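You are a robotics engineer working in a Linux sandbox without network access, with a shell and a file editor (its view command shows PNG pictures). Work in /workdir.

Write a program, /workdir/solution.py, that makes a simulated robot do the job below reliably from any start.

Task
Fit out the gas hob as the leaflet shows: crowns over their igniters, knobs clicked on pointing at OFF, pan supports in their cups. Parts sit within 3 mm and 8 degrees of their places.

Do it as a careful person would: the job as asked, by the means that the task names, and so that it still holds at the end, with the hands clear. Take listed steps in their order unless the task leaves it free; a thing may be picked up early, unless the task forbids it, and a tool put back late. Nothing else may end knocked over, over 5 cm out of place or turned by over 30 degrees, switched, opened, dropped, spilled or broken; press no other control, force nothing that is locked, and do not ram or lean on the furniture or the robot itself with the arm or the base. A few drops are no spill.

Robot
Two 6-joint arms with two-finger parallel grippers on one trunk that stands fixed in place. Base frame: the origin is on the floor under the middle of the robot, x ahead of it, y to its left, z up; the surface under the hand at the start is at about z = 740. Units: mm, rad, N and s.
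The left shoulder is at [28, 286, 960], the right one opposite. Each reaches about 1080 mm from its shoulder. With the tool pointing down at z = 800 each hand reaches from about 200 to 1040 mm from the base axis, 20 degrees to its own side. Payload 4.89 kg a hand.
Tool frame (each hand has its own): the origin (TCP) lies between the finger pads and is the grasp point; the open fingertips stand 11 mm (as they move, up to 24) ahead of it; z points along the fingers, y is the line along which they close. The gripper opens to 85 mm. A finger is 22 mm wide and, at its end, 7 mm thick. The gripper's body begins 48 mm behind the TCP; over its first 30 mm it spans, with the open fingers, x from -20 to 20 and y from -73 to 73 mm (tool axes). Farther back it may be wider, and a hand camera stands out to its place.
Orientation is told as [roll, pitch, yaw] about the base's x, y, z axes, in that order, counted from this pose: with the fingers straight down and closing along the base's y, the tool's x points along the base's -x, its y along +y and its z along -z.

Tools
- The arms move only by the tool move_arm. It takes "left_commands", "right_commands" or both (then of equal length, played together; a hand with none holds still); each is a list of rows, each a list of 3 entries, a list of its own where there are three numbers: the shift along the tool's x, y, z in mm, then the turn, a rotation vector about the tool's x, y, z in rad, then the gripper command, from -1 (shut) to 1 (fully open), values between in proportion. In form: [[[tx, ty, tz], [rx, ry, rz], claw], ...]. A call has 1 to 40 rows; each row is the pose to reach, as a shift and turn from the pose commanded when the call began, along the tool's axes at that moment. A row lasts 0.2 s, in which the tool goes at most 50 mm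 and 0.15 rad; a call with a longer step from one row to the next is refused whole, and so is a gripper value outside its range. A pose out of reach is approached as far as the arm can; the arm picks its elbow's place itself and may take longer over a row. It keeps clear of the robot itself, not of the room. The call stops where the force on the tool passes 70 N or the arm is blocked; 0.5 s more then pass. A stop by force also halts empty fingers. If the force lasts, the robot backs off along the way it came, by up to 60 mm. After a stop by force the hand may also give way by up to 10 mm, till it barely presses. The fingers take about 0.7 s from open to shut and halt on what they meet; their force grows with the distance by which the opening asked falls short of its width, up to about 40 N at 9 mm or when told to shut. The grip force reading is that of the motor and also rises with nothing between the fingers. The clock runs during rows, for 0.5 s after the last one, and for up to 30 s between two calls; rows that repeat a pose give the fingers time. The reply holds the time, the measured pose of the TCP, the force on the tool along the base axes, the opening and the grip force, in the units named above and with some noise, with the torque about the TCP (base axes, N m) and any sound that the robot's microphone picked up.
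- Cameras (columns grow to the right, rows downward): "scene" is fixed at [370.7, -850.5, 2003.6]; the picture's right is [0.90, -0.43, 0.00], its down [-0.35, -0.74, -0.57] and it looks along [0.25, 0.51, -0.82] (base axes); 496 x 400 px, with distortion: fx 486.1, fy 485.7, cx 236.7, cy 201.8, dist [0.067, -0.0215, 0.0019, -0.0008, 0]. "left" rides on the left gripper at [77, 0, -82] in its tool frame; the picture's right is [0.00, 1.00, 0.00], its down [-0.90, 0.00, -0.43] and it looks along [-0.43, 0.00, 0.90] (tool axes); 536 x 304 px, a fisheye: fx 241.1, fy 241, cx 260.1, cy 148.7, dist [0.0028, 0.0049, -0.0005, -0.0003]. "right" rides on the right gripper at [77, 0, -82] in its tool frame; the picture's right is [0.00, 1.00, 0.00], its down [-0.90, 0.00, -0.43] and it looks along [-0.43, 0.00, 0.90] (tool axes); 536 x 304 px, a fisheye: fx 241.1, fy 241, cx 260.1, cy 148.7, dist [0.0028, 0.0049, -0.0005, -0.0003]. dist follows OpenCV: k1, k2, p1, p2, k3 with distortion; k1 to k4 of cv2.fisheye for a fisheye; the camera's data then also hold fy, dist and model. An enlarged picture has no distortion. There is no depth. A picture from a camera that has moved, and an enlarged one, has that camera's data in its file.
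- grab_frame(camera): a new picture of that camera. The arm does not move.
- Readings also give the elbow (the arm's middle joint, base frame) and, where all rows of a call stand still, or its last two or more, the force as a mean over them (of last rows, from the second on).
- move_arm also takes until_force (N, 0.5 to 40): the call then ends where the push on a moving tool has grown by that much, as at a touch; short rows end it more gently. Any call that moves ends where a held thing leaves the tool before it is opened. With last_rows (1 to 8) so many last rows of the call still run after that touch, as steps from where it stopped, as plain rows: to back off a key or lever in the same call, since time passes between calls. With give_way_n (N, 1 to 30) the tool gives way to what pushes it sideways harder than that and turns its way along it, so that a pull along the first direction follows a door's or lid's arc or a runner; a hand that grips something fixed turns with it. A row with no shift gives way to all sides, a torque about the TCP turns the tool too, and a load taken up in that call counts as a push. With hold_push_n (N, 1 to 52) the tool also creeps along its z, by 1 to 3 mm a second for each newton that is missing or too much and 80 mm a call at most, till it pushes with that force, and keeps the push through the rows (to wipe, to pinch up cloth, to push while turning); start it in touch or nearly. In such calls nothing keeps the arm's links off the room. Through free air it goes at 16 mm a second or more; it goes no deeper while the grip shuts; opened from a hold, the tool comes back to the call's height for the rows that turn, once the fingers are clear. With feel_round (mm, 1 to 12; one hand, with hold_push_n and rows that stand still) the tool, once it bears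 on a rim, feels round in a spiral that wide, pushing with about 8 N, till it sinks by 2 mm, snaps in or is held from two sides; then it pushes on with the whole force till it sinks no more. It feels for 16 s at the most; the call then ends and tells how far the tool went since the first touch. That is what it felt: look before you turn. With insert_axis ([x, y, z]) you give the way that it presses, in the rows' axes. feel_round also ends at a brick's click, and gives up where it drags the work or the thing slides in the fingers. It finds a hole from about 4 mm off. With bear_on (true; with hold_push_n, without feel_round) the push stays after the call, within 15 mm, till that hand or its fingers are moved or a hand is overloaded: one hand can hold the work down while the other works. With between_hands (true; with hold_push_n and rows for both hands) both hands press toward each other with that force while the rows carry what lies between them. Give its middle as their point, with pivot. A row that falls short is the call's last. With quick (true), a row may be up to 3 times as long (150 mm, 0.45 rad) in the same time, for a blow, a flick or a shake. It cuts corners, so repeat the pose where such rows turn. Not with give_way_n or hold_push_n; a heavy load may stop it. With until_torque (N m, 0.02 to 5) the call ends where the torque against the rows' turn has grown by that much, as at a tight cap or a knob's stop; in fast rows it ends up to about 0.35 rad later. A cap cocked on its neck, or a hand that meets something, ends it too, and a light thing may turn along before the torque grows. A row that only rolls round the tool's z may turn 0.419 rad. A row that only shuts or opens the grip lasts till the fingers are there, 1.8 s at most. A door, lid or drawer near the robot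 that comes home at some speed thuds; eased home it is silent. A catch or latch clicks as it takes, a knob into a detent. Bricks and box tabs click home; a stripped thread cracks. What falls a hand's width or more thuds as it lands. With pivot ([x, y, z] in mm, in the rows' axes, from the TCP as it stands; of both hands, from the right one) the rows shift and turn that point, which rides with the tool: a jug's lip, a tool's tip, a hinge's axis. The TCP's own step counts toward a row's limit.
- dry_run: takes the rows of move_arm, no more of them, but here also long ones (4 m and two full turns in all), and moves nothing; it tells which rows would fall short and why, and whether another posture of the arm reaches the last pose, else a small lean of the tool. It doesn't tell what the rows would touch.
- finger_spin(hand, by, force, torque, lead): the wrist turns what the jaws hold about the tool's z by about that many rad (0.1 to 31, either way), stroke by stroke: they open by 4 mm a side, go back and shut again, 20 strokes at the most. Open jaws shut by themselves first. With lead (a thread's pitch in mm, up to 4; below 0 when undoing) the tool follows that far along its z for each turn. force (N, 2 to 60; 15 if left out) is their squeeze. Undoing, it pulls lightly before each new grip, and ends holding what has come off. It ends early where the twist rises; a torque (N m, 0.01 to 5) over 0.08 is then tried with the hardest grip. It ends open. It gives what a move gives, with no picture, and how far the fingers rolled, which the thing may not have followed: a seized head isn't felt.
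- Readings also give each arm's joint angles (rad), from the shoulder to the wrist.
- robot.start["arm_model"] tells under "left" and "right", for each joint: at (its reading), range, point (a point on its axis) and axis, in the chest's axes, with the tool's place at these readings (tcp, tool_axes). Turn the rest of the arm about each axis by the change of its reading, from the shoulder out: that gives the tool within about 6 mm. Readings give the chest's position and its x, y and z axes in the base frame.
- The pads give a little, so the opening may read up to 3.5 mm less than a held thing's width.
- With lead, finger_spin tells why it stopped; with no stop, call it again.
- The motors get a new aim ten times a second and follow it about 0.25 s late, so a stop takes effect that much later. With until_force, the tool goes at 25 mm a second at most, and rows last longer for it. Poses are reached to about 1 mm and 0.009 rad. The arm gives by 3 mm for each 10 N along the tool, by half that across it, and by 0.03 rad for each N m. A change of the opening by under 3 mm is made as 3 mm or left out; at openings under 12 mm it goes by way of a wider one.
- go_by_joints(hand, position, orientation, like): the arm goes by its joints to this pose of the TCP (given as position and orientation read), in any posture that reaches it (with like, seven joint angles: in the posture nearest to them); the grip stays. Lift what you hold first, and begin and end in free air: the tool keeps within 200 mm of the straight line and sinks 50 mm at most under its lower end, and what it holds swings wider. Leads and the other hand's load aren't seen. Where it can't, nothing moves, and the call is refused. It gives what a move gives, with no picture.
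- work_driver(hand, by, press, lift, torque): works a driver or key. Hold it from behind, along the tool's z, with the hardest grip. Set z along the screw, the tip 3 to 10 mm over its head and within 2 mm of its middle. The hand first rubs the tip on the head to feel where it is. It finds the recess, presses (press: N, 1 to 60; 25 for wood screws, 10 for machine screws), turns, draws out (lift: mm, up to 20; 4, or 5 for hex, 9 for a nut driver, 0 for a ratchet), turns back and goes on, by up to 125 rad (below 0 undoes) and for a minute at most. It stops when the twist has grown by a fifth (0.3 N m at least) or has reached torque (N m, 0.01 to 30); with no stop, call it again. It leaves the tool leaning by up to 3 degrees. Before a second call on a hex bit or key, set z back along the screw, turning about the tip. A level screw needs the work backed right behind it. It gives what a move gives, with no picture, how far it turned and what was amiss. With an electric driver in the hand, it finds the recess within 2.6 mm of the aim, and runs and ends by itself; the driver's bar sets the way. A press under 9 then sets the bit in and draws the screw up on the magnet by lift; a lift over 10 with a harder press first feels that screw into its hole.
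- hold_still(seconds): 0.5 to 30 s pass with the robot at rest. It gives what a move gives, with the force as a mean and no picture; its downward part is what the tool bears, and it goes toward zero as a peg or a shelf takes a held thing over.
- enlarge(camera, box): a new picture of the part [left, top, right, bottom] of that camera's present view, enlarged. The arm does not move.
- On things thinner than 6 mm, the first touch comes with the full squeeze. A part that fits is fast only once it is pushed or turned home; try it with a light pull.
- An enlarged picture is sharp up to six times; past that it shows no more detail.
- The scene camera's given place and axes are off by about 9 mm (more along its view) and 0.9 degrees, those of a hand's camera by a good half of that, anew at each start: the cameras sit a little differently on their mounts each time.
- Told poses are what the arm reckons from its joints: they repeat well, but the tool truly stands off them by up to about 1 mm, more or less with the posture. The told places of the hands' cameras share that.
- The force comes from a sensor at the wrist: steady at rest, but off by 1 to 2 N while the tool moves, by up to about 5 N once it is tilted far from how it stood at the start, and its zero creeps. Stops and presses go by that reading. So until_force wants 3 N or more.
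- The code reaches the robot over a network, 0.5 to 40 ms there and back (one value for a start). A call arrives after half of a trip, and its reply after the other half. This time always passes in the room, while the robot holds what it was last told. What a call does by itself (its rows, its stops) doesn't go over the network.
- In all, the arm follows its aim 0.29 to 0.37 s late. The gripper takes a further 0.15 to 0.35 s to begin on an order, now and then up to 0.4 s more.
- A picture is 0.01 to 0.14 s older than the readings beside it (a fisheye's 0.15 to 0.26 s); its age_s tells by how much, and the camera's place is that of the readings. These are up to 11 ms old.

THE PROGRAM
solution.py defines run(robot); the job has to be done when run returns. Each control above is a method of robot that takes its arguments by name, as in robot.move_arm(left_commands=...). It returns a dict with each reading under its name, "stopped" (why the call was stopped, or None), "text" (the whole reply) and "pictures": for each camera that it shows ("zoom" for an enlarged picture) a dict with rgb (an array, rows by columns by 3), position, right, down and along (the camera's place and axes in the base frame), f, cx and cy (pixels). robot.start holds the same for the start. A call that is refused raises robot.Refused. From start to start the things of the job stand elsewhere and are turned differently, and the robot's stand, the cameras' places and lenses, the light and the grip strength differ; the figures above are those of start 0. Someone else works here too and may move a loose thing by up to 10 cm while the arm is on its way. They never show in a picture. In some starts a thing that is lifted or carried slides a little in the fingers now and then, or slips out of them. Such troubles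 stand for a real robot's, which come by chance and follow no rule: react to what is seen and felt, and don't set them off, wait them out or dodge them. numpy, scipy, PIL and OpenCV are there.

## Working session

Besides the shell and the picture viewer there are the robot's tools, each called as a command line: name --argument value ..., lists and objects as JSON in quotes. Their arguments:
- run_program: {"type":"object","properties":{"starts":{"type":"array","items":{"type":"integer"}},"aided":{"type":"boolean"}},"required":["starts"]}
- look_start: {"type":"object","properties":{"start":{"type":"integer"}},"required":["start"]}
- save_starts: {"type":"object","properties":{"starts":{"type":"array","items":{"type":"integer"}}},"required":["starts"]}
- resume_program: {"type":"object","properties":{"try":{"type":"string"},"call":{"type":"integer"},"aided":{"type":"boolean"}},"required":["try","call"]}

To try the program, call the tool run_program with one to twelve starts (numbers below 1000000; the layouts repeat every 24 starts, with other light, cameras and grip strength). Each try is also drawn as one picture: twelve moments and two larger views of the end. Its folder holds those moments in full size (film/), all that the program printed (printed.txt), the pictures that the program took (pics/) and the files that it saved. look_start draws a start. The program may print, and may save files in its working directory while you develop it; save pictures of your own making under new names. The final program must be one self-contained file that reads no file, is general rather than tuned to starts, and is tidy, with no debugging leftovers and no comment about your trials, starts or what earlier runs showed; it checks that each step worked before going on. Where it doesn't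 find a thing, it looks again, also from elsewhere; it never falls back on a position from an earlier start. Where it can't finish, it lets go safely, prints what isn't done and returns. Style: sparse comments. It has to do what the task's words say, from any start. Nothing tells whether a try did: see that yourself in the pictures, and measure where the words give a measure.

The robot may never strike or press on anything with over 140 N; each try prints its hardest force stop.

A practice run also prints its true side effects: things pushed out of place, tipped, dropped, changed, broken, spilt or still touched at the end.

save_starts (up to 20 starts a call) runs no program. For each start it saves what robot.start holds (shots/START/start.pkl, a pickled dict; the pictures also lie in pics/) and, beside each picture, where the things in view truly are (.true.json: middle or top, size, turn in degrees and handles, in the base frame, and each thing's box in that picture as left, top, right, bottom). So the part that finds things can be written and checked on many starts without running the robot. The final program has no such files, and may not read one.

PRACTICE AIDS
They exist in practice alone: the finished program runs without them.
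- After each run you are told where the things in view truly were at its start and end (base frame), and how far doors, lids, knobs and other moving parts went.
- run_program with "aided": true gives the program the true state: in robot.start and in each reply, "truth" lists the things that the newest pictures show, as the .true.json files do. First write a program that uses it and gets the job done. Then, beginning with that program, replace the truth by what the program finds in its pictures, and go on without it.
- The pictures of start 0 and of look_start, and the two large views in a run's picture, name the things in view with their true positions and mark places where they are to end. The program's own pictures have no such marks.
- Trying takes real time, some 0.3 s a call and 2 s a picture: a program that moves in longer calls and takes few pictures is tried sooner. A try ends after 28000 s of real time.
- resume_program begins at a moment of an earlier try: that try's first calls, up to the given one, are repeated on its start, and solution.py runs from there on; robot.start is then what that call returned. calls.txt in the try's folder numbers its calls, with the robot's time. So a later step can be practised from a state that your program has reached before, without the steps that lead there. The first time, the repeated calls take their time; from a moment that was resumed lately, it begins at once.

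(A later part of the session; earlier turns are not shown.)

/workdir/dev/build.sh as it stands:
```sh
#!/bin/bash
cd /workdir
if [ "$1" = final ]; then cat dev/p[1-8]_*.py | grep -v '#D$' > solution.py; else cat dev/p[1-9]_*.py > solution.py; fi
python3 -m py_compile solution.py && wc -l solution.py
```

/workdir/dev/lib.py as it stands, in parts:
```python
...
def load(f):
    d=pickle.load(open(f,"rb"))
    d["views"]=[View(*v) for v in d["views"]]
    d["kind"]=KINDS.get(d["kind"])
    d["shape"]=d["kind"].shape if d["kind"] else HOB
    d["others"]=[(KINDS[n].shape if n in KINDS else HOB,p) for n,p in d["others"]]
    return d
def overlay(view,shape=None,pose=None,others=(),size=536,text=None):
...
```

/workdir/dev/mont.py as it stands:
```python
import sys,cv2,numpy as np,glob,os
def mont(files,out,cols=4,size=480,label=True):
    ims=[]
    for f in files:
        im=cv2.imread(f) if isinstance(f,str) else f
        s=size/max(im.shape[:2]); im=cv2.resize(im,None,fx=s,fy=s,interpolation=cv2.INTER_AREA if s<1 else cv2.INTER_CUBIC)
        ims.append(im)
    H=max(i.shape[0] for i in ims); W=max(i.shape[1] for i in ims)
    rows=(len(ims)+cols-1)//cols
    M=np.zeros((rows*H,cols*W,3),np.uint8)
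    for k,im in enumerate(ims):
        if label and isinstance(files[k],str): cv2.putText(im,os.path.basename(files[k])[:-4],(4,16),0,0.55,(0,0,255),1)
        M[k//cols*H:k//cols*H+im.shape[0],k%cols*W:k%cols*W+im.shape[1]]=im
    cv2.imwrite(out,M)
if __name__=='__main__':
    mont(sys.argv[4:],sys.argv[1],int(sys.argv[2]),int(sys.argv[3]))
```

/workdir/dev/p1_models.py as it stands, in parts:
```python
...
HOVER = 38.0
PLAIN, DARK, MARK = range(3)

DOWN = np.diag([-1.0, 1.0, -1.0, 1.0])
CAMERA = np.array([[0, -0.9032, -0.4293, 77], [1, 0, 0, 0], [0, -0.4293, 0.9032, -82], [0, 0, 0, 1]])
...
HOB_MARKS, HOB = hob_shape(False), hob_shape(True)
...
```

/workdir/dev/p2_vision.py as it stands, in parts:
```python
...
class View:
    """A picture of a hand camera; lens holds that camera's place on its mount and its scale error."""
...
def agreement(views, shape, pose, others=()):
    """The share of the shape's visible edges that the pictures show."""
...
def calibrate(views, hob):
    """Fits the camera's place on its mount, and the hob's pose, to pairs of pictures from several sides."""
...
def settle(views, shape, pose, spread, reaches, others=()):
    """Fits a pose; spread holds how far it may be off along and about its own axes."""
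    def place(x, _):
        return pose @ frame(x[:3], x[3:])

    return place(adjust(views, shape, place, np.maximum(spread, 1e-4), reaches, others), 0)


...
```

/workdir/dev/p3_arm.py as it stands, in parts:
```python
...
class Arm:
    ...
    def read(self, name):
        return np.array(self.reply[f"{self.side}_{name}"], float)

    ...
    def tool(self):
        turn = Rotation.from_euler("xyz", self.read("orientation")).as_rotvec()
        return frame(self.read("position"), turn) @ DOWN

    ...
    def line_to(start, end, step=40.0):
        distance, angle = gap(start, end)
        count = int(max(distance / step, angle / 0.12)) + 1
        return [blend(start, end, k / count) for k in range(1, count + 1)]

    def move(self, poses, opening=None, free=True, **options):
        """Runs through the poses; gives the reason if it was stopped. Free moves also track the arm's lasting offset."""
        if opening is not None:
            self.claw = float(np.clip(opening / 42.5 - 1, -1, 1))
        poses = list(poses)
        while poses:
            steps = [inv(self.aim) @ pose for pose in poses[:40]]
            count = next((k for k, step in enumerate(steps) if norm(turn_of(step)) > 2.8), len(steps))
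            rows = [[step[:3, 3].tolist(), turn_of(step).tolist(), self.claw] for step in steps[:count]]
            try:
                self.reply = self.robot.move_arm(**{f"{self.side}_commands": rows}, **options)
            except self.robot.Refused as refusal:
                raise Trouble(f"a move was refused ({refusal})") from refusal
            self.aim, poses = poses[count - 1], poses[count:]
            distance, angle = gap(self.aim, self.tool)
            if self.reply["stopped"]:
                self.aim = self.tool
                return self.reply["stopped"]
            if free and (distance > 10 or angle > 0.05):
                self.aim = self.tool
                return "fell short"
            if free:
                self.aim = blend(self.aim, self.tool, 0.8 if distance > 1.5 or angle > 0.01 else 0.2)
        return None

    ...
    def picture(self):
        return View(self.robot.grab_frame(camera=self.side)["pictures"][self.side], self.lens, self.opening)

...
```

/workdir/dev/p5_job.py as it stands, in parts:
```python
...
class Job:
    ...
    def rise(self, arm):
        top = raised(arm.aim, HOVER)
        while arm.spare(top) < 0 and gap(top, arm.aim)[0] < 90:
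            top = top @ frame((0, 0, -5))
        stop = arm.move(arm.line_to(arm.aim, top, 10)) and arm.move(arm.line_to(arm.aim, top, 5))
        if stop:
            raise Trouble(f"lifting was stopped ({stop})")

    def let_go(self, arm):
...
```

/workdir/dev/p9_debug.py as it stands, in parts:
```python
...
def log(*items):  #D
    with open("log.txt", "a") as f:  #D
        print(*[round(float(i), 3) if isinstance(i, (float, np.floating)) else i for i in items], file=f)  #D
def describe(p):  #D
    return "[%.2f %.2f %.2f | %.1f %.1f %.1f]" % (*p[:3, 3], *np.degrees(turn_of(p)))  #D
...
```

run_program --starts '[0,3,4,5,6,12]' --aided true

```text
start 0: the program ran to its end; ended at 874 s after 433 calls; force stops 0; side effects: none; picture: runs/014_start0/film.png
truly, at the start (base frame, mm): small burner crown middle [748.0, -269.0, 750.0], turned -154.0 degrees; small burner cap middle [867.0, -317.0, 747.0], turned -68.0 degrees; medium burner crown middle [729.0, -361.0, 750.0], turned 98.0 degrees; medium burner cap middle [1021.0, -440.0, 747.0], turned -167.0 degrees; large burner crown middle [570.0, -496.0, 750.0], turned 23.0 degrees; large burner cap middle [895.0, -519.0, 747.0], turned 106.0 degrees; knob bezel middle [974.0, -335.0, 744.0], turned 141.0 degrees; knob bezel middle [852.0, -393.0, 744.0], turned 30.0 degrees; knob bezel middle [739.0, -475.0, 744.0], turned -112.0 degrees; long pan support middle [631.0, 403.0, 763.0], turned -90.0 degrees; square pan support middle [574.0, -338.0, 763.0], turned -91.0 degrees; hob knob middle [1057.0, 338.0, 754.0], turned 169.0 degrees; hob knob middle [866.0, 382.0, 754.0], turned -102.0 degrees; hob knob middle [917.0, 536.0, 754.0], turned -46.0 degrees
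truly, at the end (base frame, mm): small burner crown middle [669.0, 123.0, 793.0], turned -90.0 degrees; small burner cap middle [677.0, 123.0, 803.0], turned -47.0 degrees; medium burner crown middle [844.0, 122.0, 793.0], turned -91.0 degrees; medium burner cap middle [852.0, 122.0, 803.0], turned -127.0 degrees; large burner crown middle [784.0, -94.0, 793.0], turned -90.0 degrees; large burner cap middle [791.0, -94.0, 803.0], turned 137.0 degrees; knob bezel middle [540.0, -60.0, 786.0], turned 161.0 degrees; knob bezel middle [540.0, 15.0, 786.0], turned 70.0 degrees; knob bezel middle [540.0, 90.0, 786.0], turned -62.0 degrees; long pan support middle [765.0, 123.0, 805.0], turned -90.0 degrees; square pan support middle [792.0, -94.0, 805.0], turned -90.0 degrees; hob knob middle [540.0, -60.0, 808.0], turned -90.0 degrees; hob knob middle [540.0, 90.0, 808.0], turned -90.0 degrees; hob knob middle [540.0, 15.0, 808.0], turned -90.0 degrees
The hob is fitted out.

start 3: the program ran to its end; ended at 838 s after 399 calls; force stops 0; side effects: none; picture: runs/014_start3/film.png
truly, at the start (base frame, mm): small burner crown middle [712.0, -273.0, 750.0], turned 43.0 degrees; small burner cap middle [1069.0, -265.0, 747.0], turned 97.0 degrees; medium burner crown middle [783.0, -362.0, 750.0], turned -13.0 degrees; medium burner cap middle [773.0, -508.0, 747.0], turned 146.0 degrees; large burner crown middle [673.0, -526.0, 750.0], turned -158.0 degrees; large burner cap middle [879.0, -353.0, 747.0], turned 83.0 degrees; knob bezel middle [817.0, -255.0, 744.0], turned 20.0 degrees; knob bezel middle [922.0, -473.0, 744.0], turned 169.0 degrees; knob bezel middle [1072.0, -338.0, 744.0], turned 132.0 degrees; long pan support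 middle [663.0, 424.0, 763.0], turned -99.0 degrees; square pan support middle [561.0, -340.0, 763.0], turned -96.0 degrees; hob knob middle [892.0, 302.0, 754.0], turned -89.0 degrees; hob knob middle [939.0, 366.0, 754.0], turned 56.0 degrees; hob knob middle [1010.0, 376.0, 754.0], turned 156.0 degrees
truly, at the end (base frame, mm): small burner crown middle [671.0, 123.0, 793.0], turned -90.0 degrees; small burner cap middle [678.0, 123.0, 803.0], turned -153.0 degrees; medium burner crown middle [845.0, 123.0, 793.0], turned -90.0 degrees; medium burner cap middle [852.0, 123.0, 803.0], turned 38.0 degrees; large burner crown middle [784.0, -93.0, 793.0], turned -90.0 degrees; large burner cap middle [792.0, -93.0, 803.0], turned 42.0 degrees; knob bezel middle [540.0, 90.0, 786.0], turned -35.0 degrees; knob bezel middle [540.0, 15.0, 786.0], turned -150.0 degrees; knob bezel middle [540.0, -60.0, 786.0], turned -63.0 degrees; long pan support middle [764.0, 124.0, 805.0], turned -90.0 degrees; square pan support middle [792.0, -93.0, 805.0], turned -90.0 degrees; hob knob middle [540.0, 90.0, 808.0], turned -90.0 degrees; hob knob middle [540.0, 15.0, 808.0], turned -90.0 degrees; hob knob middle [540.0, -60.0, 808.0], turned -90.0 degrees
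The hob is fitted out.

start 4: the program ran to its end; ended at 996 s after 476 calls; force stops 0; side effects: none; picture: runs/014_start4/film.png
truly, at the start (base frame, mm): small burner crown middle [731.0, -176.0, 750.0], turned 9.0 degrees; small burner cap middle [845.0, -201.0, 747.0], turned -11.0 degrees; medium burner crown middle [721.0, -261.0, 750.0], turned -98.0 degrees; medium burner cap middle [881.0, -307.0, 747.0], turned 28.0 degrees; large burner crown middle [592.0, -402.0, 750.0], turned -79.0 degrees; large burner cap middle [840.0, -454.0, 747.0], turned -177.0 degrees; knob bezel middle [935.0, -227.0, 744.0], turned 11.0 degrees; knob bezel middle [1033.0, -312.0, 744.0], turned 89.0 degrees; knob bezel middle [938.0, -428.0, 744.0], turned -15.0 degrees; long pan support middle [678.0, 554.0, 763.0], turned 168.0 degrees; square pan support middle [556.0, -234.0, 763.0], turned -92.0 degrees; hob knob middle [894.0, 401.0, 754.0], turned -114.0 degrees; hob knob middle [1068.0, 394.0, 754.0], turned -8.0 degrees; hob knob middle [878.0, 605.0, 754.0], turned -135.0 degrees
truly, at the end (base frame, mm): small burner crown middle [669.0, 223.0, 793.0], turned -90.0 degrees; small burner cap middle [677.0, 222.0, 803.0], turned 19.0 degrees; medium burner crown middle [845.0, 223.0, 793.0], turned -90.0 degrees; medium burner cap middle [853.0, 223.0, 803.0], turned 60.0 degrees; large burner crown middle [785.0, 7.0, 793.0], turned -90.0 degrees; large burner cap middle [792.0, 7.0, 803.0], turned 172.0 degrees; knob bezel middle [541.0, 190.0, 786.0], turned 41.0 degrees; knob bezel middle [540.0, 40.0, 786.0], turned -83.0 degrees; knob bezel middle [540.0, 115.0, 786.0], turned 25.0 degrees; long pan support middle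 [764.0, 223.0, 805.0], turned 90.0 degrees; square pan support middle [793.0, 7.0, 805.0], turned -90.0 degrees; hob knob middle [540.0, 115.0, 808.0], turned -90.0 degrees; hob knob middle [540.0, 40.0, 808.0], turned -90.0 degrees; hob knob middle [540.0, 190.0, 808.0], turned -90.0 degrees
The hob is fitted out.

start 5: the program ran to its end; ended at 844 s after 424 calls; force stops 0; side effects: none; picture: runs/014_start5/film.png
truly, at the start (base frame, mm): small burner crown middle [741.0, -317.0, 750.0], turned -51.0 degrees; small burner cap middle [1003.0, -500.0, 747.0], turned 97.0 degrees; medium burner crown middle [744.0, -407.0, 750.0], turned -6.0 degrees; medium burner cap middle [844.0, -296.0, 747.0], turned -97.0 degrees; large burner crown middle [835.0, -533.0, 750.0], turned 59.0 degrees; large burner cap middle [1059.0, -349.0, 747.0], turned 20.0 degrees; knob bezel middle [601.0, -283.0, 744.0], turned 0.0 degrees; knob bezel middle [825.0, -433.0, 744.0], turned -1.0 degrees; knob bezel middle [920.0, -307.0, 744.0], turned 45.0 degrees; long pan support middle [646.0, 461.0, 763.0], turned -167.0 degrees; square pan support middle [582.0, -451.0, 763.0], turned -168.0 degrees; hob knob middle [1000.0, 303.0, 754.0], turned -80.0 degrees; hob knob middle [890.0, 468.0, 754.0], turned 101.0 degrees; hob knob middle [883.0, 579.0, 754.0], turned 24.0 degrees
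truly, at the end (base frame, mm): small burner crown middle [670.0, 123.0, 793.0], turned -90.0 degrees; small burner cap middle [677.0, 123.0, 803.0], turned 136.0 degrees; medium burner crown middle [845.0, 122.0, 793.0], turned -90.0 degrees; medium burner cap middle [852.0, 122.0, 803.0], turned -78.0 degrees; large burner crown middle [785.0, -94.0, 793.0], turned -90.0 degrees; large burner cap middle [792.0, -94.0, 803.0], turned 39.0 degrees; knob bezel middle [540.0, 90.0, 786.0], turned 90.0 degrees; knob bezel middle [540.0, 15.0, 786.0], turned 34.0 degrees; knob bezel middle [540.0, -60.0, 786.0], turned 75.0 degrees; long pan support middle [764.0, 124.0, 805.0], turned 90.0 degrees; square pan support middle [792.0, -93.0, 805.0], turned 180.0 degrees; hob knob middle [540.0, -60.0, 808.0], turned -90.0 degrees; hob knob middle [540.0, 15.0, 808.0], turned -90.0 degrees; hob knob middle [540.0, 90.0, 808.0], turned -89.0 degrees
The hob is fitted out.

start 6: the program ran to its end; ended at 909 s after 463 calls; force stops 0; side effects: none; picture: runs/014_start6/film.png
truly, at the start (base frame, mm): small burner crown middle [790.0, -170.0, 750.0], turned 83.0 degrees; small burner cap middle [865.0, -197.0, 747.0], turned 162.0 degrees; medium burner crown middle [758.0, -302.0, 750.0], turned -95.0 degrees; medium burner cap middle [1044.0, -304.0, 747.0], turned -61.0 degrees; large burner crown middle [736.0, -435.0, 750.0], turned -174.0 degrees; large burner cap middle [890.0, -318.0, 747.0], turned -162.0 degrees; knob bezel middle [975.0, -449.0, 744.0], turned -97.0 degrees; knob bezel middle [952.0, -207.0, 744.0], turned -122.0 degrees; knob bezel middle [914.0, -474.0, 744.0], turned 10.0 degrees; long pan support middle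 [625.0, 553.0, 763.0], turned -155.0 degrees; square pan support middle [567.0, -290.0, 763.0], turned -98.0 degrees; hob knob middle [961.0, 453.0, 754.0], turned 116.0 degrees; hob knob middle [891.0, 515.0, 754.0], turned -180.0 degrees; hob knob middle [1025.0, 546.0, 754.0], turned 6.0 degrees
truly, at the end (base frame, mm): small burner crown middle [671.0, 222.0, 793.0], turned -90.0 degrees; small burner cap middle [678.0, 222.0, 803.0], turned 173.0 degrees; medium burner crown middle [844.0, 223.0, 793.0], turned -90.0 degrees; medium burner cap middle [853.0, 222.0, 803.0], turned -31.0 degrees; large burner crown middle [785.0, 6.0, 793.0], turned -90.0 degrees; large burner cap middle [792.0, 6.0, 803.0], turned -152.0 degrees; knob bezel middle [540.0, 39.0, 786.0], turned -59.0 degrees; knob bezel middle [540.0, 115.0, 786.0], turned -91.0 degrees; knob bezel middle [540.0, 190.0, 786.0], turned 60.0 degrees; long pan support middle [764.0, 223.0, 805.0], turned 90.0 degrees; square pan support middle [792.0, 6.0, 805.0], turned -90.0 degrees; hob knob middle [540.0, 40.0, 808.0], turned -90.0 degrees; hob knob middle [540.0, 190.0, 808.0], turned -90.0 degrees; hob knob middle [540.0, 115.0, 808.0], turned -90.0 degrees
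The hob is fitted out.

start 12: the program ran to its end; ended at 776 s after 414 calls; force stops 0; side effects: none; picture: runs/014_start12/film.png
truly, at the start (base frame, mm): small burner crown middle [607.0, 113.0, 750.0], turned 152.0 degrees; small burner cap middle [683.0, 80.0, 747.0], turned -67.0 degrees; medium burner crown middle [597.0, 12.0, 750.0], turned 94.0 degrees; medium burner cap middle [698.0, 3.0, 747.0], turned -85.0 degrees; large burner crown middle [525.0, -116.0, 750.0], turned 23.0 degrees; large burner cap middle [814.0, 64.0, 747.0], turned -117.0 degrees; knob bezel middle [976.0, 93.0, 744.0], turned 50.0 degrees; knob bezel middle [672.0, -99.0, 744.0], turned -150.0 degrees; knob bezel middle [857.0, -81.0, 744.0], turned -105.0 degrees; long pan support middle [507.0, 792.0, 763.0], turned -90.0 degrees; square pan support middle [411.0, 61.0, 763.0], turned -87.0 degrees; hob knob middle [805.0, 738.0, 754.0], turned 46.0 degrees; hob knob middle [854.0, 798.0, 754.0], turned -83.0 degrees; hob knob middle [718.0, 949.0, 754.0], turned -71.0 degrees
truly, at the end (base frame, mm): small burner crown middle [520.0, 523.0, 793.0], turned -90.0 degrees; small burner cap middle [526.0, 523.0, 803.0], turned -17.0 degrees; medium burner crown middle [694.0, 523.0, 793.0], turned -90.0 degrees; medium burner cap middle [701.0, 523.0, 803.0], turned -45.0 degrees; large burner crown middle [634.0, 307.0, 793.0], turned -90.0 degrees; large burner cap middle [641.0, 307.0, 803.0], turned -101.0 degrees; knob bezel middle [390.0, 340.0, 786.0], turned -96.0 degrees; knob bezel middle [390.0, 490.0, 786.0], turned -90.0 degrees; knob bezel middle [390.0, 415.0, 786.0], turned -76.0 degrees; long pan support middle [614.0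, 524.0, 805.0], turned -90.0 degrees; square pan support middle [641.0, 307.0, 805.0], turned -90.0 degrees; hob knob middle [390.0, 415.0, 808.0], turned -90.0 degrees; hob knob middle [390.0, 340.0, 808.0], turned -90.0 degrees; hob knob middle [390.0, 490.0, 808.0], turned -90.0 degrees
The hob is fitted out.
```

```bash
cd /workdir; cat > dev/summ.py <<'EOF'
import sys,glob,re
for d in sorted(glob.glob(f"/workdir/runs/{sys.argv[1]}*")):
    L=[l.rstrip() for l in open(d+"/log.txt")]
    print("###",d.split("/")[-1], "picks",sum(l.startswith("==") for l in L), "relays",sum(l.startswith("==") and " False " in l for l in L))
    cur=""; last=""
    for l in L:
        if l.startswith("   #"): last=l.strip().split()[0]; continue
        if l.startswith("=="): cur=" ".join(l.split()[1:4]); trims=0
        if l.startswith("inspect"): cur=l
        flag=None
        n=[float(x) for x in re.findall(r"-?\d+\.?\d*(?:e-?\d+)?",l)]
        if l.startswith(("TROUBLE","CRASH")): flag=1
        if l.startswith("held") and (max(map(abs,n[:3]))>3 or max(map(abs,n[3:6]))>3.5 or n[6]<(0.55 if "crown" in cur else 0.7)): flag=1
        if l.startswith("sight") and (max(map(abs,n[:3]))>3 or n[6]<(0.5 if "crown" in cur else 0.66)): flag=1
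        if l.startswith("seated?") and (max(map(abs,n[:3]))>1.6 or max(map(abs,n[3:5]))>3): flag=1
        if l.startswith("down") and "knob" not in cur and n[2]>1.0: flag=1
        if l.startswith("push") and ("snap" not in l or abs(n[2])>1.2): flag=1
        if l.startswith("target") and max(map(abs,n[:3]))>1.2: flag=1
        if l.startswith("touch") and (abs(n[2]-n[3])>1.8 or "False" in l): flag=1
        if " lens " in l and min(n[11:])<0.75: flag=1
        if flag: print("  ",last,cur,"|",l[:150])
EOF
python3 dev/summ.py 014
```

```text
### 014_start0 picks 16 relays 1
   #033 large cap right | held [-2.08 0.11 -9.17 | -3.2 -17.8 0.0] 0.279 0.0
   #033 large cap right | TROUBLE the large cap has left the fingers t 273.6 [791.  -93.9 856.6] 0.0
   #045 medium cap right | down [ 0.25 -0.22  1.71] [-1.1  0.4  0.6] 0
   #045 medium cap right | down [ 0.15 -0.22  1.11] [-0.7 -0.1  6.1] 0
   #086 inspect square support right | seated? [-0.99 0.16 -1.82 | -0.1 0.1 -0.0]
### 014_start12 picks 17 relays 0
   #023 large crown left | TROUBLE the arm was stopped on its way (stopped in row 6 (left hand): the held thing left the tool; the commanded pose is now the measured one) t 163.
   #026 large crown left | sight large crown [5.53 -1.56 0.12 | 0.0 0.0 -0.0] 0.017
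   #026 large crown left | TROUBLE the large crown is not where it should be t 182.0 [ 518.8 -107.8  804.7] 76.8
   #033 medium crown left | held [-0.24 -0.17 -5.31 | 0.0 -2.5 -0.0] 0.655 51.3
   #038 large cap left | TROUBLE the arm was stopped on its way (stopped in row 6 (left hand): the held thing left the tool; the commanded pose is now the measured one) t 317.
   #042 large cap left | down [-0.1  -0.2   1.18] [-0.5  0.1 -1.4] 0
   #045 medium cap left | down [ 0.07 -0.06  1.27] [-0.1  0.7  0.7] 0
   #048 small cap left | down [0.21 0.62 1.16] [-0.6  0.1  0.9] 0
   #049 small cap left | seated? [0.06 1.80 0.86 | -0.1 -0.4 0.0]
   #051 left bezel left | down [0.21 0.05 5.8 ] [-0.1 -0.3  0.6] 0
   #057 right bezel left | down [ 0.15 -0.31  6.26] [1.1 0.1 0.7] 0
   #069 inspect small cap left | seated? [-0.25 1.77 -0.43 | 0.0 -0.2 -0.0]
   #079 inspect small cap left | seated? [-0.32 1.74 -0.00 | -0.1 -0.3 -0.0]
### 014_start3 picks 15 relays 1
   #002  | left lens [ 0.72 -3.42 11.59 11.12 10.    4.84 -3.16] [714.61  14.25 782.75] 0.001 [1.   0.99 1.   0.99 0.9  0.83 0.47 0.74 0.81 0.99 0.89 0.96 0.98 0
   #036 medium cap right | held [0.27 -0.02 -3.23 | -1.5 -4.1 0.0] 0.92 56.8
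   #051 left knob left | push [ 3.31 -1.1  -1.21] [0.2 0.3 2.9]  snap ars again, or is held from two sides; the commanded pose is now the measured one
   #059 right knob right | push [ 0.93  0.28 -1.31] [ 1.2 -0.7  3.6]  snap ars again, or is held from two sides; the commanded pose is now the measured one
   #061 inspect medium cap left | seated? [-1.00 1.70 -0.22 | -0.1 -0.0 -0.1]
   #068 square support right | held [-0.35 3.35 -3.93 | 4.6 0.2 -0.0] 0.834 6.0
### 014_start4 picks 17 relays 1
   #001  | right lens [ -0.29  -0.44  -0.74 -13.5   -8.75  11.01  -0.36] [715.87 114.8  782.75] -0.001 [1.   1.   0.97 0.98 0.98 0.99 0.97 0.98 0.98 0.98 0.95 0.
   #030 small crown left | down [ 0.29 -0.17  5.32] [ 1.   0.2 -0.9] 0
   #031 small crown left | seated? [-1.65 0.36 -0.10 | 0.1 -0.1 -0.2]
   #048 right bezel right | held [-0.00 -0.00 -0.00 | -0.0 0.0 0.0] 0.065 0.0
   #048 right bezel right | TROUBLE the bezel has left the fingers t 493.3 [544.8  42.6 846.7] 0.0
   #071 right bezel right | down [ 0.32 -0.17  5.33] [-1.3 -1.7 -0.5] 0
   #074 left knob left | held [1.00 0.28 -5.22 | 0.1 2.5 -0.0] 0.96 12.0
   #088 long support left | held [0.74 -0.57 -0.36 | -0.2 -0.3 0.1] 0.085 0.0
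   #088 long support left | TROUBLE the long support has left the fingers t 854.4 [744.1 222.5 877.2] 0.0
### 014_start5 picks 17 relays 1
   #032 large cap right | TROUBLE the arm was stopped on its way (stopped in row 5 (right hand): the held thing left the tool; the commanded pose is now the measured one) t 278
   #050 right bezel right | touch False [ 0.13 -0.36 -4.47] expected -3.064
   #068 long support left | held [0.72 -0.45 -0.23 | 0.2 -0.2 -0.1] 0.068 0.0
   #068 long support left | TROUBLE the long support has left the fingers t 692.6 [764.4 140.8 872.4] 0.0
### 014_start6 picks 19 relays 4
   #002  | left lens [-0.66 -5.61  4.57  1.17  7.18 -1.48 -1.72] [713.77 114.09 782.4 ] 0.001 [1.   1.   1.   0.99 0.98 0.99 0.98 1.   0.98 1.   0.99 1.   0.98 0
   #026 medium crown right | sight medium crown [-1.44 0.98 -0.00 | -0.0 -0.0 0.2] 0.015
   #026 medium crown right | TROUBLE the medium crown is not where it should be t 195.0 [ 764.4 -302.6  808.8] 63.6
   #030 medium crown right | held [17.17 0.10 10.77 | -0.6 -17.0 3.3] 0.088 0.0
   #030 medium crown right | TROUBLE the medium crown has left the fingers t 217.8 [640.3 -45.9 852.2] 0.0
   #036 medium crown left | down [0.38 0.55 6.87] [ 0.5  0.9 -0.4] 0
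   #053 middle bezel right | touch True [ 0.02  0.03 -4.92] expected -3.043
   #054 middle bezel right | held [-1.12 0.30 -1.01 | 0.1 3.9 0.0] 0.941 40.4
   #056 right bezel right | touch False [ 0.22  0.01 -4.65] expected -3.043
   #063 middle knob left | held [-2.18 1.33 -0.26 | 0.0 5.3 0.1] 0.256 0.0
   #063 middle knob left | TROUBLE the knob has left the fingers t 631.0 [538.3 113.3 871.5] 0.0
   #082 inspect large cap left | seated? [-0.43 -1.67 0.21 | -0.1 0.0 -0.1]
```

```bash
cd /workdir; for s in 0 4 5 6 12; do echo "### $s"; grep -v '^   #' runs/014_start$s/log.txt | grep -A4 -E "TROUBLE.*(left the|thing left)" | grep -E "TROUBLE|spot|support|==|sight" | sed 's/the arm was stopped on its way//; s/the commanded pose is now the measured one//' | cut -c1-150; done
```

```text
### 0
TROUBLE the large cap has left the fingers t 273.6 [791.  -93.9 856.6] 0.0 
spot 896 -523 0.785 large cap 0.709 [ 894.28 -524.26  740.48] 0
== large cap right True [ 894.28 -524.26] [-0.    0.   -0.11] [ 0.   0.  -0.1] t 333.0
sight large cap [0.46 -0.16 -0.13 | -0.0 -0.0 0.0] 0.927
### 4
TROUBLE the bezel has left the fingers t 493.3 [544.8  42.6 846.7] 0.0 
spot 369 25 0.492 medium cap 0.213 [368.81  23.1  740.35] 0
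spot 618 -144 0.373 knob 0.196 [ 621.24 -146.37  739.69] 0
spot 432 -253 0.399 knob 0.123 [ 437.54 -248.98  740.35] -4
spot 431 -145 0.385 knob 0.226 [ 423.46 -137.12  740.35] 2
TROUBLE the long support has left the fingers t 854.4 [744.1 222.5 877.2] 0.0 
long support 0.703 0.959 [675.40 556.49 737.94 | 0.5 -0.3 78.0]
== long support left True [675.4  556.49] [ 0.   -0.01  0.96] [0.   0.   0.09] t 869.9
sight long support [-2.13 -1.58 1.30 | -0.0 0.0 0.1] 0.958
### 5
TROUBLE  (stopped in row 5 (right hand): the held thing left the tool; ) t 278.1 [1040.3 -329.8  860.6] 23.2 
spot 1060 -342 0.841 large cap 0.921 [1060.91 -341.26  740.58] 0
== large cap right True [1060.91 -341.26] [0.49 0.23 2.74] [0.48 0.26 2.68] t 289.4
sight large cap [-0.49 0.00 -0.03 | -0.0 0.0 0.0] 1.0
TROUBLE the long support has left the fingers t 692.6 [764.4 140.8 872.4] 0.0 
long support 0.525 0.86 [645.52 463.72 737.06 | -0.0 -0.2 101.6]
== long support left True [645.52 463.72] [ 0.   -0.   -0.11] [ 0.    0.   -1.37] t 710.1
sight long support [-1.36 0.65 2.19 | 0.0 0.0 0.1] 0.791
### 6
TROUBLE the medium crown has left the fingers t 217.8 [640.3 -45.9 852.2] 0.0 
spot 819 -273 0.766 medium crown 0.675 [ 815.99 -266.34  740.95] 10
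== medium crown right False [ 815.99 -266.34] [ 0.   -0.   -0.16] [0.   0.   0.38] t 224.0
sight medium crown [-0.27 0.79 0.22 | -0.0 -0.0 -0.0] 0.734
TROUBLE the knob has left the fingers t 631.0 [538.3 113.3 871.5] 0.0 
== middle knob left False [1024.24  544.88] [0.28 0.1  2.8 ] [0.02 0.3  1.65] t 634.0
sight knob [0.28 0.92 0.01 | -0.0 0.0 -0.4] 0.942
### 12
TROUBLE  (stopped in row 6 (left hand): the held thing left the tool; ) t 163.0 [534.3 -88.9 848.2] 18.4 
spot 517 -107 0.903 large crown 0.688 [ 519.17 -107.61  739.2 ] 112
== large crown left True [ 519.17 -107.61] [0.   0.   2.61] [ 0.    0.   -0.04] t 173.0
sight large crown [5.53 -1.56 0.12 | 0.0 0.0 -0.0] 0.017
TROUBLE the large crown is not where it should be t 182.0 [ 518.8 -107.8  804.7] 76.8 
TROUBLE  (stopped in row 6 (left hand): the held thing left the tool; ) t 317.7 [800.3  98.1 856. ] 31.5  thud
spot 844 48 0.792 large cap 0.894 [845.97  48.42 739.2 ] 0
== large cap left True [845.97  48.42] [-0.   -0.   -0.06] [ 0.    0.   -0.04] t 323.1
sight large cap [0.19 -0.26 -0.09 | -0.0 -0.0 0.0] 0.926
```

```bash
cd /workdir; grep -v '^   #' runs/014_start3/log.txt | grep -A8 -E "== left knob" | cut -c1-150;  grep -v '^   #' runs/014_start12/log.txt | grep -A10 -E "== left bezel" | cut -c1-150; grep -v '^   #' runs/014_start5/log.txt | grep -A8 -E "== right bezel" | cut -c1-150; grep -h "^push" runs/014*/log.txt | cut -c1-40 | tr '\n' ';'
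```

```text
== left knob left True [892.62 301.39] [-0.  0.  0.] [0.   0.   0.37] t 127.4
sight knob [-0.35 0.27 0.40 | 0.0 0.0 -0.0] 0.989
shut 12.0 12 46.7 [-0.1  0.   0.3] [0.53 0.35 0.3 ]
held [1.13 -0.43 -0.76 | -0.0 2.6 -0.0] 0.9 12.0
target [0.03 0.44 -0.08 | 0.0 -0.0 0.0] 0.836
trim [ 0.11  0.1  15.99] [ 0.1 -0.1  0.4]
down [ 0.41 -0.2   9.19] [-0.2 -1.   0.4]
push [ 3.31 -1.1  -1.21] [0.2 0.3 2.9]  snap ars again, or is held from two sides; the commanded pose is now the measured one
sight knob [0.63 0.11 -0.24 | 0.0 0.2 0.1] 0.966
== left bezel left True [671.42 -98.99] [-0.    0.    0.01] [ 0.   0.  -0.1] t 416.9
sight bezel [0.04 0.37 -0.13 | 0.0 0.0 0.0] 0.968
touch True [ 0.15  0.21 -2.77] expected -3.064
shut 40.5 42 47.3 [-0.1  0.1  0.8] [0.15 0.01 0.34]
held [0.97 -0.31 0.80 | -0.0 -0.1 -0.0] 0.966 40.5
target [-0.01 0.06 -0.03 | -0.0 -0.0 -0.0] 0.449
trim [-0.19  0.05 14.9 ] [-0.4  0.7 -0.2]
down [0.21 0.05 5.8 ] [-0.1 -0.3  0.6] 0
down [ 0.51  0.05 -0.1 ] [0.  0.3 0.9] 0
sight bezel [0.04 0.64 0.22 | 0.1 0.1 0.0] 0.946
seated? [0.04 0.64 0.22 | 0.1 0.1 0.0]
== right bezel right True [ 920.17 -306.68] [ 0.    0.   -0.02] [ 0.   0.  -0.1] t 465.1
sight bezel [-0.59 -0.26 0.09 | 0.0 -0.0 -0.0] 0.973
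touch False [ 0.13 -0.36 -4.47] expected -3.064
shut 42.0 42 37.7 [0.4 0.2 0.2] [-0.07 -0.36  0.24]
held [0.09 -0.54 -0.18 | 0.1 -0.2 0.0] 0.956 42.0
target [-0.11 -0.04 0.02 | -0.0 -0.0 -0.0] 0.795
trim [-0.49 -0.7  14.6 ] [0.2 0.7 0.2]
down [ 0.11  0.3  -0.7 ] [1.  0.  1.2] 0
sight bezel [-0.52 -0.14 0.52 | 0.1 0.4 0.0] 0.929
push [ 1.09 -0.1   0.04] [0.5 0.8 4.1]  ;push [ 1.66 -0.16 -0.34] [-2.6  1.9  3.1;push [ 0.28  0.5  -0.8 ] [-2.2  1.7  0.8;push [ 0.82 -0.55 -0.13] [-3.5 -2.1  4.2;push [ 2.03 -0.71 -0.44] [-2.8 -1.9  2.5;push [ 0.86 -1.23  0.34] [-1.7 -3.2  0.6;push [ 3.31 -1.1  -1.21] [0.2 0.3 2.9]  ;push [ 2.22 -0.79 -0.22] [0.2 1.  2. ]  ;push [ 0.93  0.28 -1.31] [ 1.2 -0.7  3.6;push [ 3.08  0.17 -0.85] [0.9 1.5 1.8]  ;push [0.67 0.06 0.28] [0.1 0.8 1.2]  sna;push [ 1.51 -0.06  0.19] [-2.4  1.6  3.6;push [ 1.54 -1.04 -0.4 ] [ 0.6 -0.4  3.4;push [ 0.48 -0.83 -0.39] [-3.3  1.6  2.5;push [ 0.92 -1.04 -0.19] [-2.8  1.3  2.6;push [2.12 1.05 0.22] [-3.8  2.8  2.4]  ;push [1.9  0.59 0.39] [-3.1  2.8  1.6]  ;push [ 0.44  0.81 -0.75] [-3.4  3.1  2.3;
```

```bash
cd /workdir; grep -h " lens " runs/014*/log.txt | cut -c1-200; cat > /tmp/a.py <<'EOF'
exec(open("/workdir/dev/lib.py").read())
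d=pickle.load(open(glob.glob("/workdir/runs/014_start3/k002_cal.pkl")[0],"rb"))
lens=np.zeros(7)
views=[View(p,lens,o) for p,l,o in d["views"]]
hob,sh=calibrate(views,d["hob"])
print(lens,np.round(sh,2))
for v in views:
    p=settle([v],HOB_MARKS,hob,(2,2,0.01,0,0,0),(2,1,0.5))
    print(describe(inv(hob)@p), round(agreement([v],HOB_MARKS,p),2), v.picture.get("age_s"), v.tool[:3,3].round(1))
mont([overlay(v,HOB_MARKS,hob,(),400) for v in views[4:10]],"/workdir/v/a.png",3,400)
EOF
python3 /tmp/a.py
```

```text
right lens [ 0.98  0.11 11.66 -2.14 -3.44  2.52 -0.07] [715.24  14.71 782.88] 0.0 [1.   1.   0.98 0.97 0.97 0.97 0.93 0.96 0.97 0.96 0.94 0.99 0.99 1.  ]
left lens [-4.25  4.88  2.48  3.76 -3.04 -2.78 -4.19] [714.03  14.4  782.6 ] -0.002 [1.   1.   0.98 0.98 0.96 0.98 0.95 0.91 0.99 0.99 0.99 0.94 0.99 0.83]
right lens [ 2.28  0.11 -7.11  1.33  3.4   5.4  -1.93] [565.67 414.71 783.27] -0.001 [0.98 0.92 0.94 0.92 0.95 0.94 0.97 0.98 0.97 1.   0.93 0.95 0.92 0.99]
left lens [ 2.04  0.3  -2.6   5.79  1.55  2.15 -1.22] [564.91 415.35 781.6 ] -0.002 [1.   1.   0.95 0.99 0.98 1.   1.   0.98 1.   0.99]
right lens [ 0.24 -4.79  5.93 -1.14  4.13 -8.91 -1.81] [715.31  13.76 782.79] -0.001 [1.   0.99 0.97 0.97 0.99 0.98 0.95 0.92 0.96 1.   0.92 0.99 0.99 1.  ]
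left lens [ 0.72 -3.42 11.59 11.12 10.    4.84 -3.16] [714.61  14.25 782.75] 0.001 [1.   0.99 1.   0.99 0.9  0.83 0.47 0.74 0.81 0.99 0.89 0.96 0.98 0.98]
right lens [ -0.29  -0.44  -0.74 -13.5   -8.75  11.01  -0.36] [715.87 114.8  782.75] -0.001 [1.   1.   0.97 0.98 0.98 0.99 0.97 0.98 0.98 0.98 0.95 0.99 0.5  0.71]
left lens [  1.74  -1.99 -11.42  -3.98   1.91   6.82  -1.47] [714.14 115.31 782.09] 0.001 [1.   1.   0.99 0.99 0.98 1.   0.99 1.   0.99 0.99 0.99 0.98 1.   0.96]
right lens [-3.96 -0.41 10.6  -4.12 -2.1   0.83  0.33] [714.87  14.52 782.98] 0.0 [0.98 0.99 0.97 0.98 0.94 0.99 0.81 1.   0.97 0.97 0.94 0.97 1.   1.  ]
left lens [ 0.94 -1.52  2.16  1.75  5.94  1.96 -2.83] [715.37  14.92 782.46] -0.001 [0.99 1.   0.91 0.98 0.95 0.94 0.97 0.96 0.96 0.99 0.97 0.96 0.98 1.  ]
right lens [-1.25  4.33  6.54  4.52  0.02 -8.93  0.76] [715.77 114.45 783.35] -0.001 [1.   1.   0.98 0.98 0.99 0.99 0.98 0.99 0.99 0.99 0.99 1.   1.   1.  ]
left lens [-0.66 -5.61  4.57  1.17  7.18 -1.48 -1.72] [713.77 114.09 782.4 ] 0.001 [1.   1.   1.   0.99 0.98 0.99 0.98 1.   0.98 1.   0.99 1.   0.98 0.66]
[ 0.725 -3.423 11.586  0.011  0.01   0.005 -0.003] [1.   0.99 1.   0.99 0.9  0.83 0.47 0.74 0.81 0.99 0.89 0.96 0.98 0.98]
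[-0.12 -0.13 -0.00 | 0.0 -0.0 0.0] 1.0 0.188 [ 630.3   -7.4 1013.6]
[-0.19 -0.22 -0.00 | -0.0 -0.0 0.0] 1.0 0.185 [ 630.3   -7.4 1013.6]
[0.04 -0.05 0.00 | -0.0 0.0 -0.0] 1.0 0.169 [547.1  24.1 903.8]
[0.07 0.02 0.00 | 0.0 0.0 -0.0] 0.99 0.189 [547.1  24.1 903.8]
[0.22 -0.08 -0.00 | -0.0 -0.0 -0.0] 0.95 0.174 [569.9  -1.8 922.3]
[0.12 -0.18 0.00 | -0.0 -0.0 -0.0] 0.88 0.18 [569.9  -1.9 922.3]
[0.25 0.53 0.00 | 0.0 0.0 -0.0] 0.99 0.199 [494.2  45.1 877.7]
[0.05 0.30 0.00 | -0.0 0.0 -0.0] 0.78 0.195 [494.2  45.1 877.7]
[0.04 0.07 -0.00 | -0.0 -0.0 0.0] 0.81 0.18 [553.8  14.5 904.4]
[-0.02 0.09 0.00 | -0.0 0.0 -0.0] 1.0 0.186 [553.8  14.5 904.4]
[-0.21 -0.00 -0.00 | -0.0 -0.0 0.0] 0.91 0.193 [571.6  34.5 921.6]
[-0.19 -0.01 -0.00 | -0.0 -0.0 -0.0] 0.97 0.2 [571.6  34.5 921.6]
[0.21 0.00 -0.00 | -0.0 0.0 0.0] 0.99 0.194 [ 797.9   43.6 1019.1]
[0.18 0.22 0.00 | 0.0 -0.0 0.0] 0.98 0.178 [ 797.9   43.6 1019.1]
```

```bash
cd /workdir; python3 - <<'EOF'
p="dev/p5_job.py"; s=open(p).read()
def rep(a,b,n=1):
    global s
    assert s.count(a)==n,(a,s.count(a))
    s=s.replace(a,b)
rep('''        stop = arm.move(arm.line_to(arm.aim, top, 10)) and arm.move(arm.line_to(arm.aim, top, 5))
''','''        stop = arm.move(arm.line_to(arm.aim, top, 10))
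        if stop == FELL_SHORT:
            stop = arm.move(arm.line_to(arm.aim, top, 10))
''')
open(p,"w").write(s)
p="dev/p3_arm.py"; s=open(p).read()
rep('return "fell short"','return FELL_SHORT')
open(p,"w").write(s)
p="dev/p1_models.py"; s=open(p).read()
rep('PLAIN, DARK, MARK = range(3)\n','PLAIN, DARK, MARK = range(3)\nFELL_SHORT = "it fell short"\n')
open(p,"w").write(s)
EOF
dev/build.sh
```

```text
1501 solution.py
```

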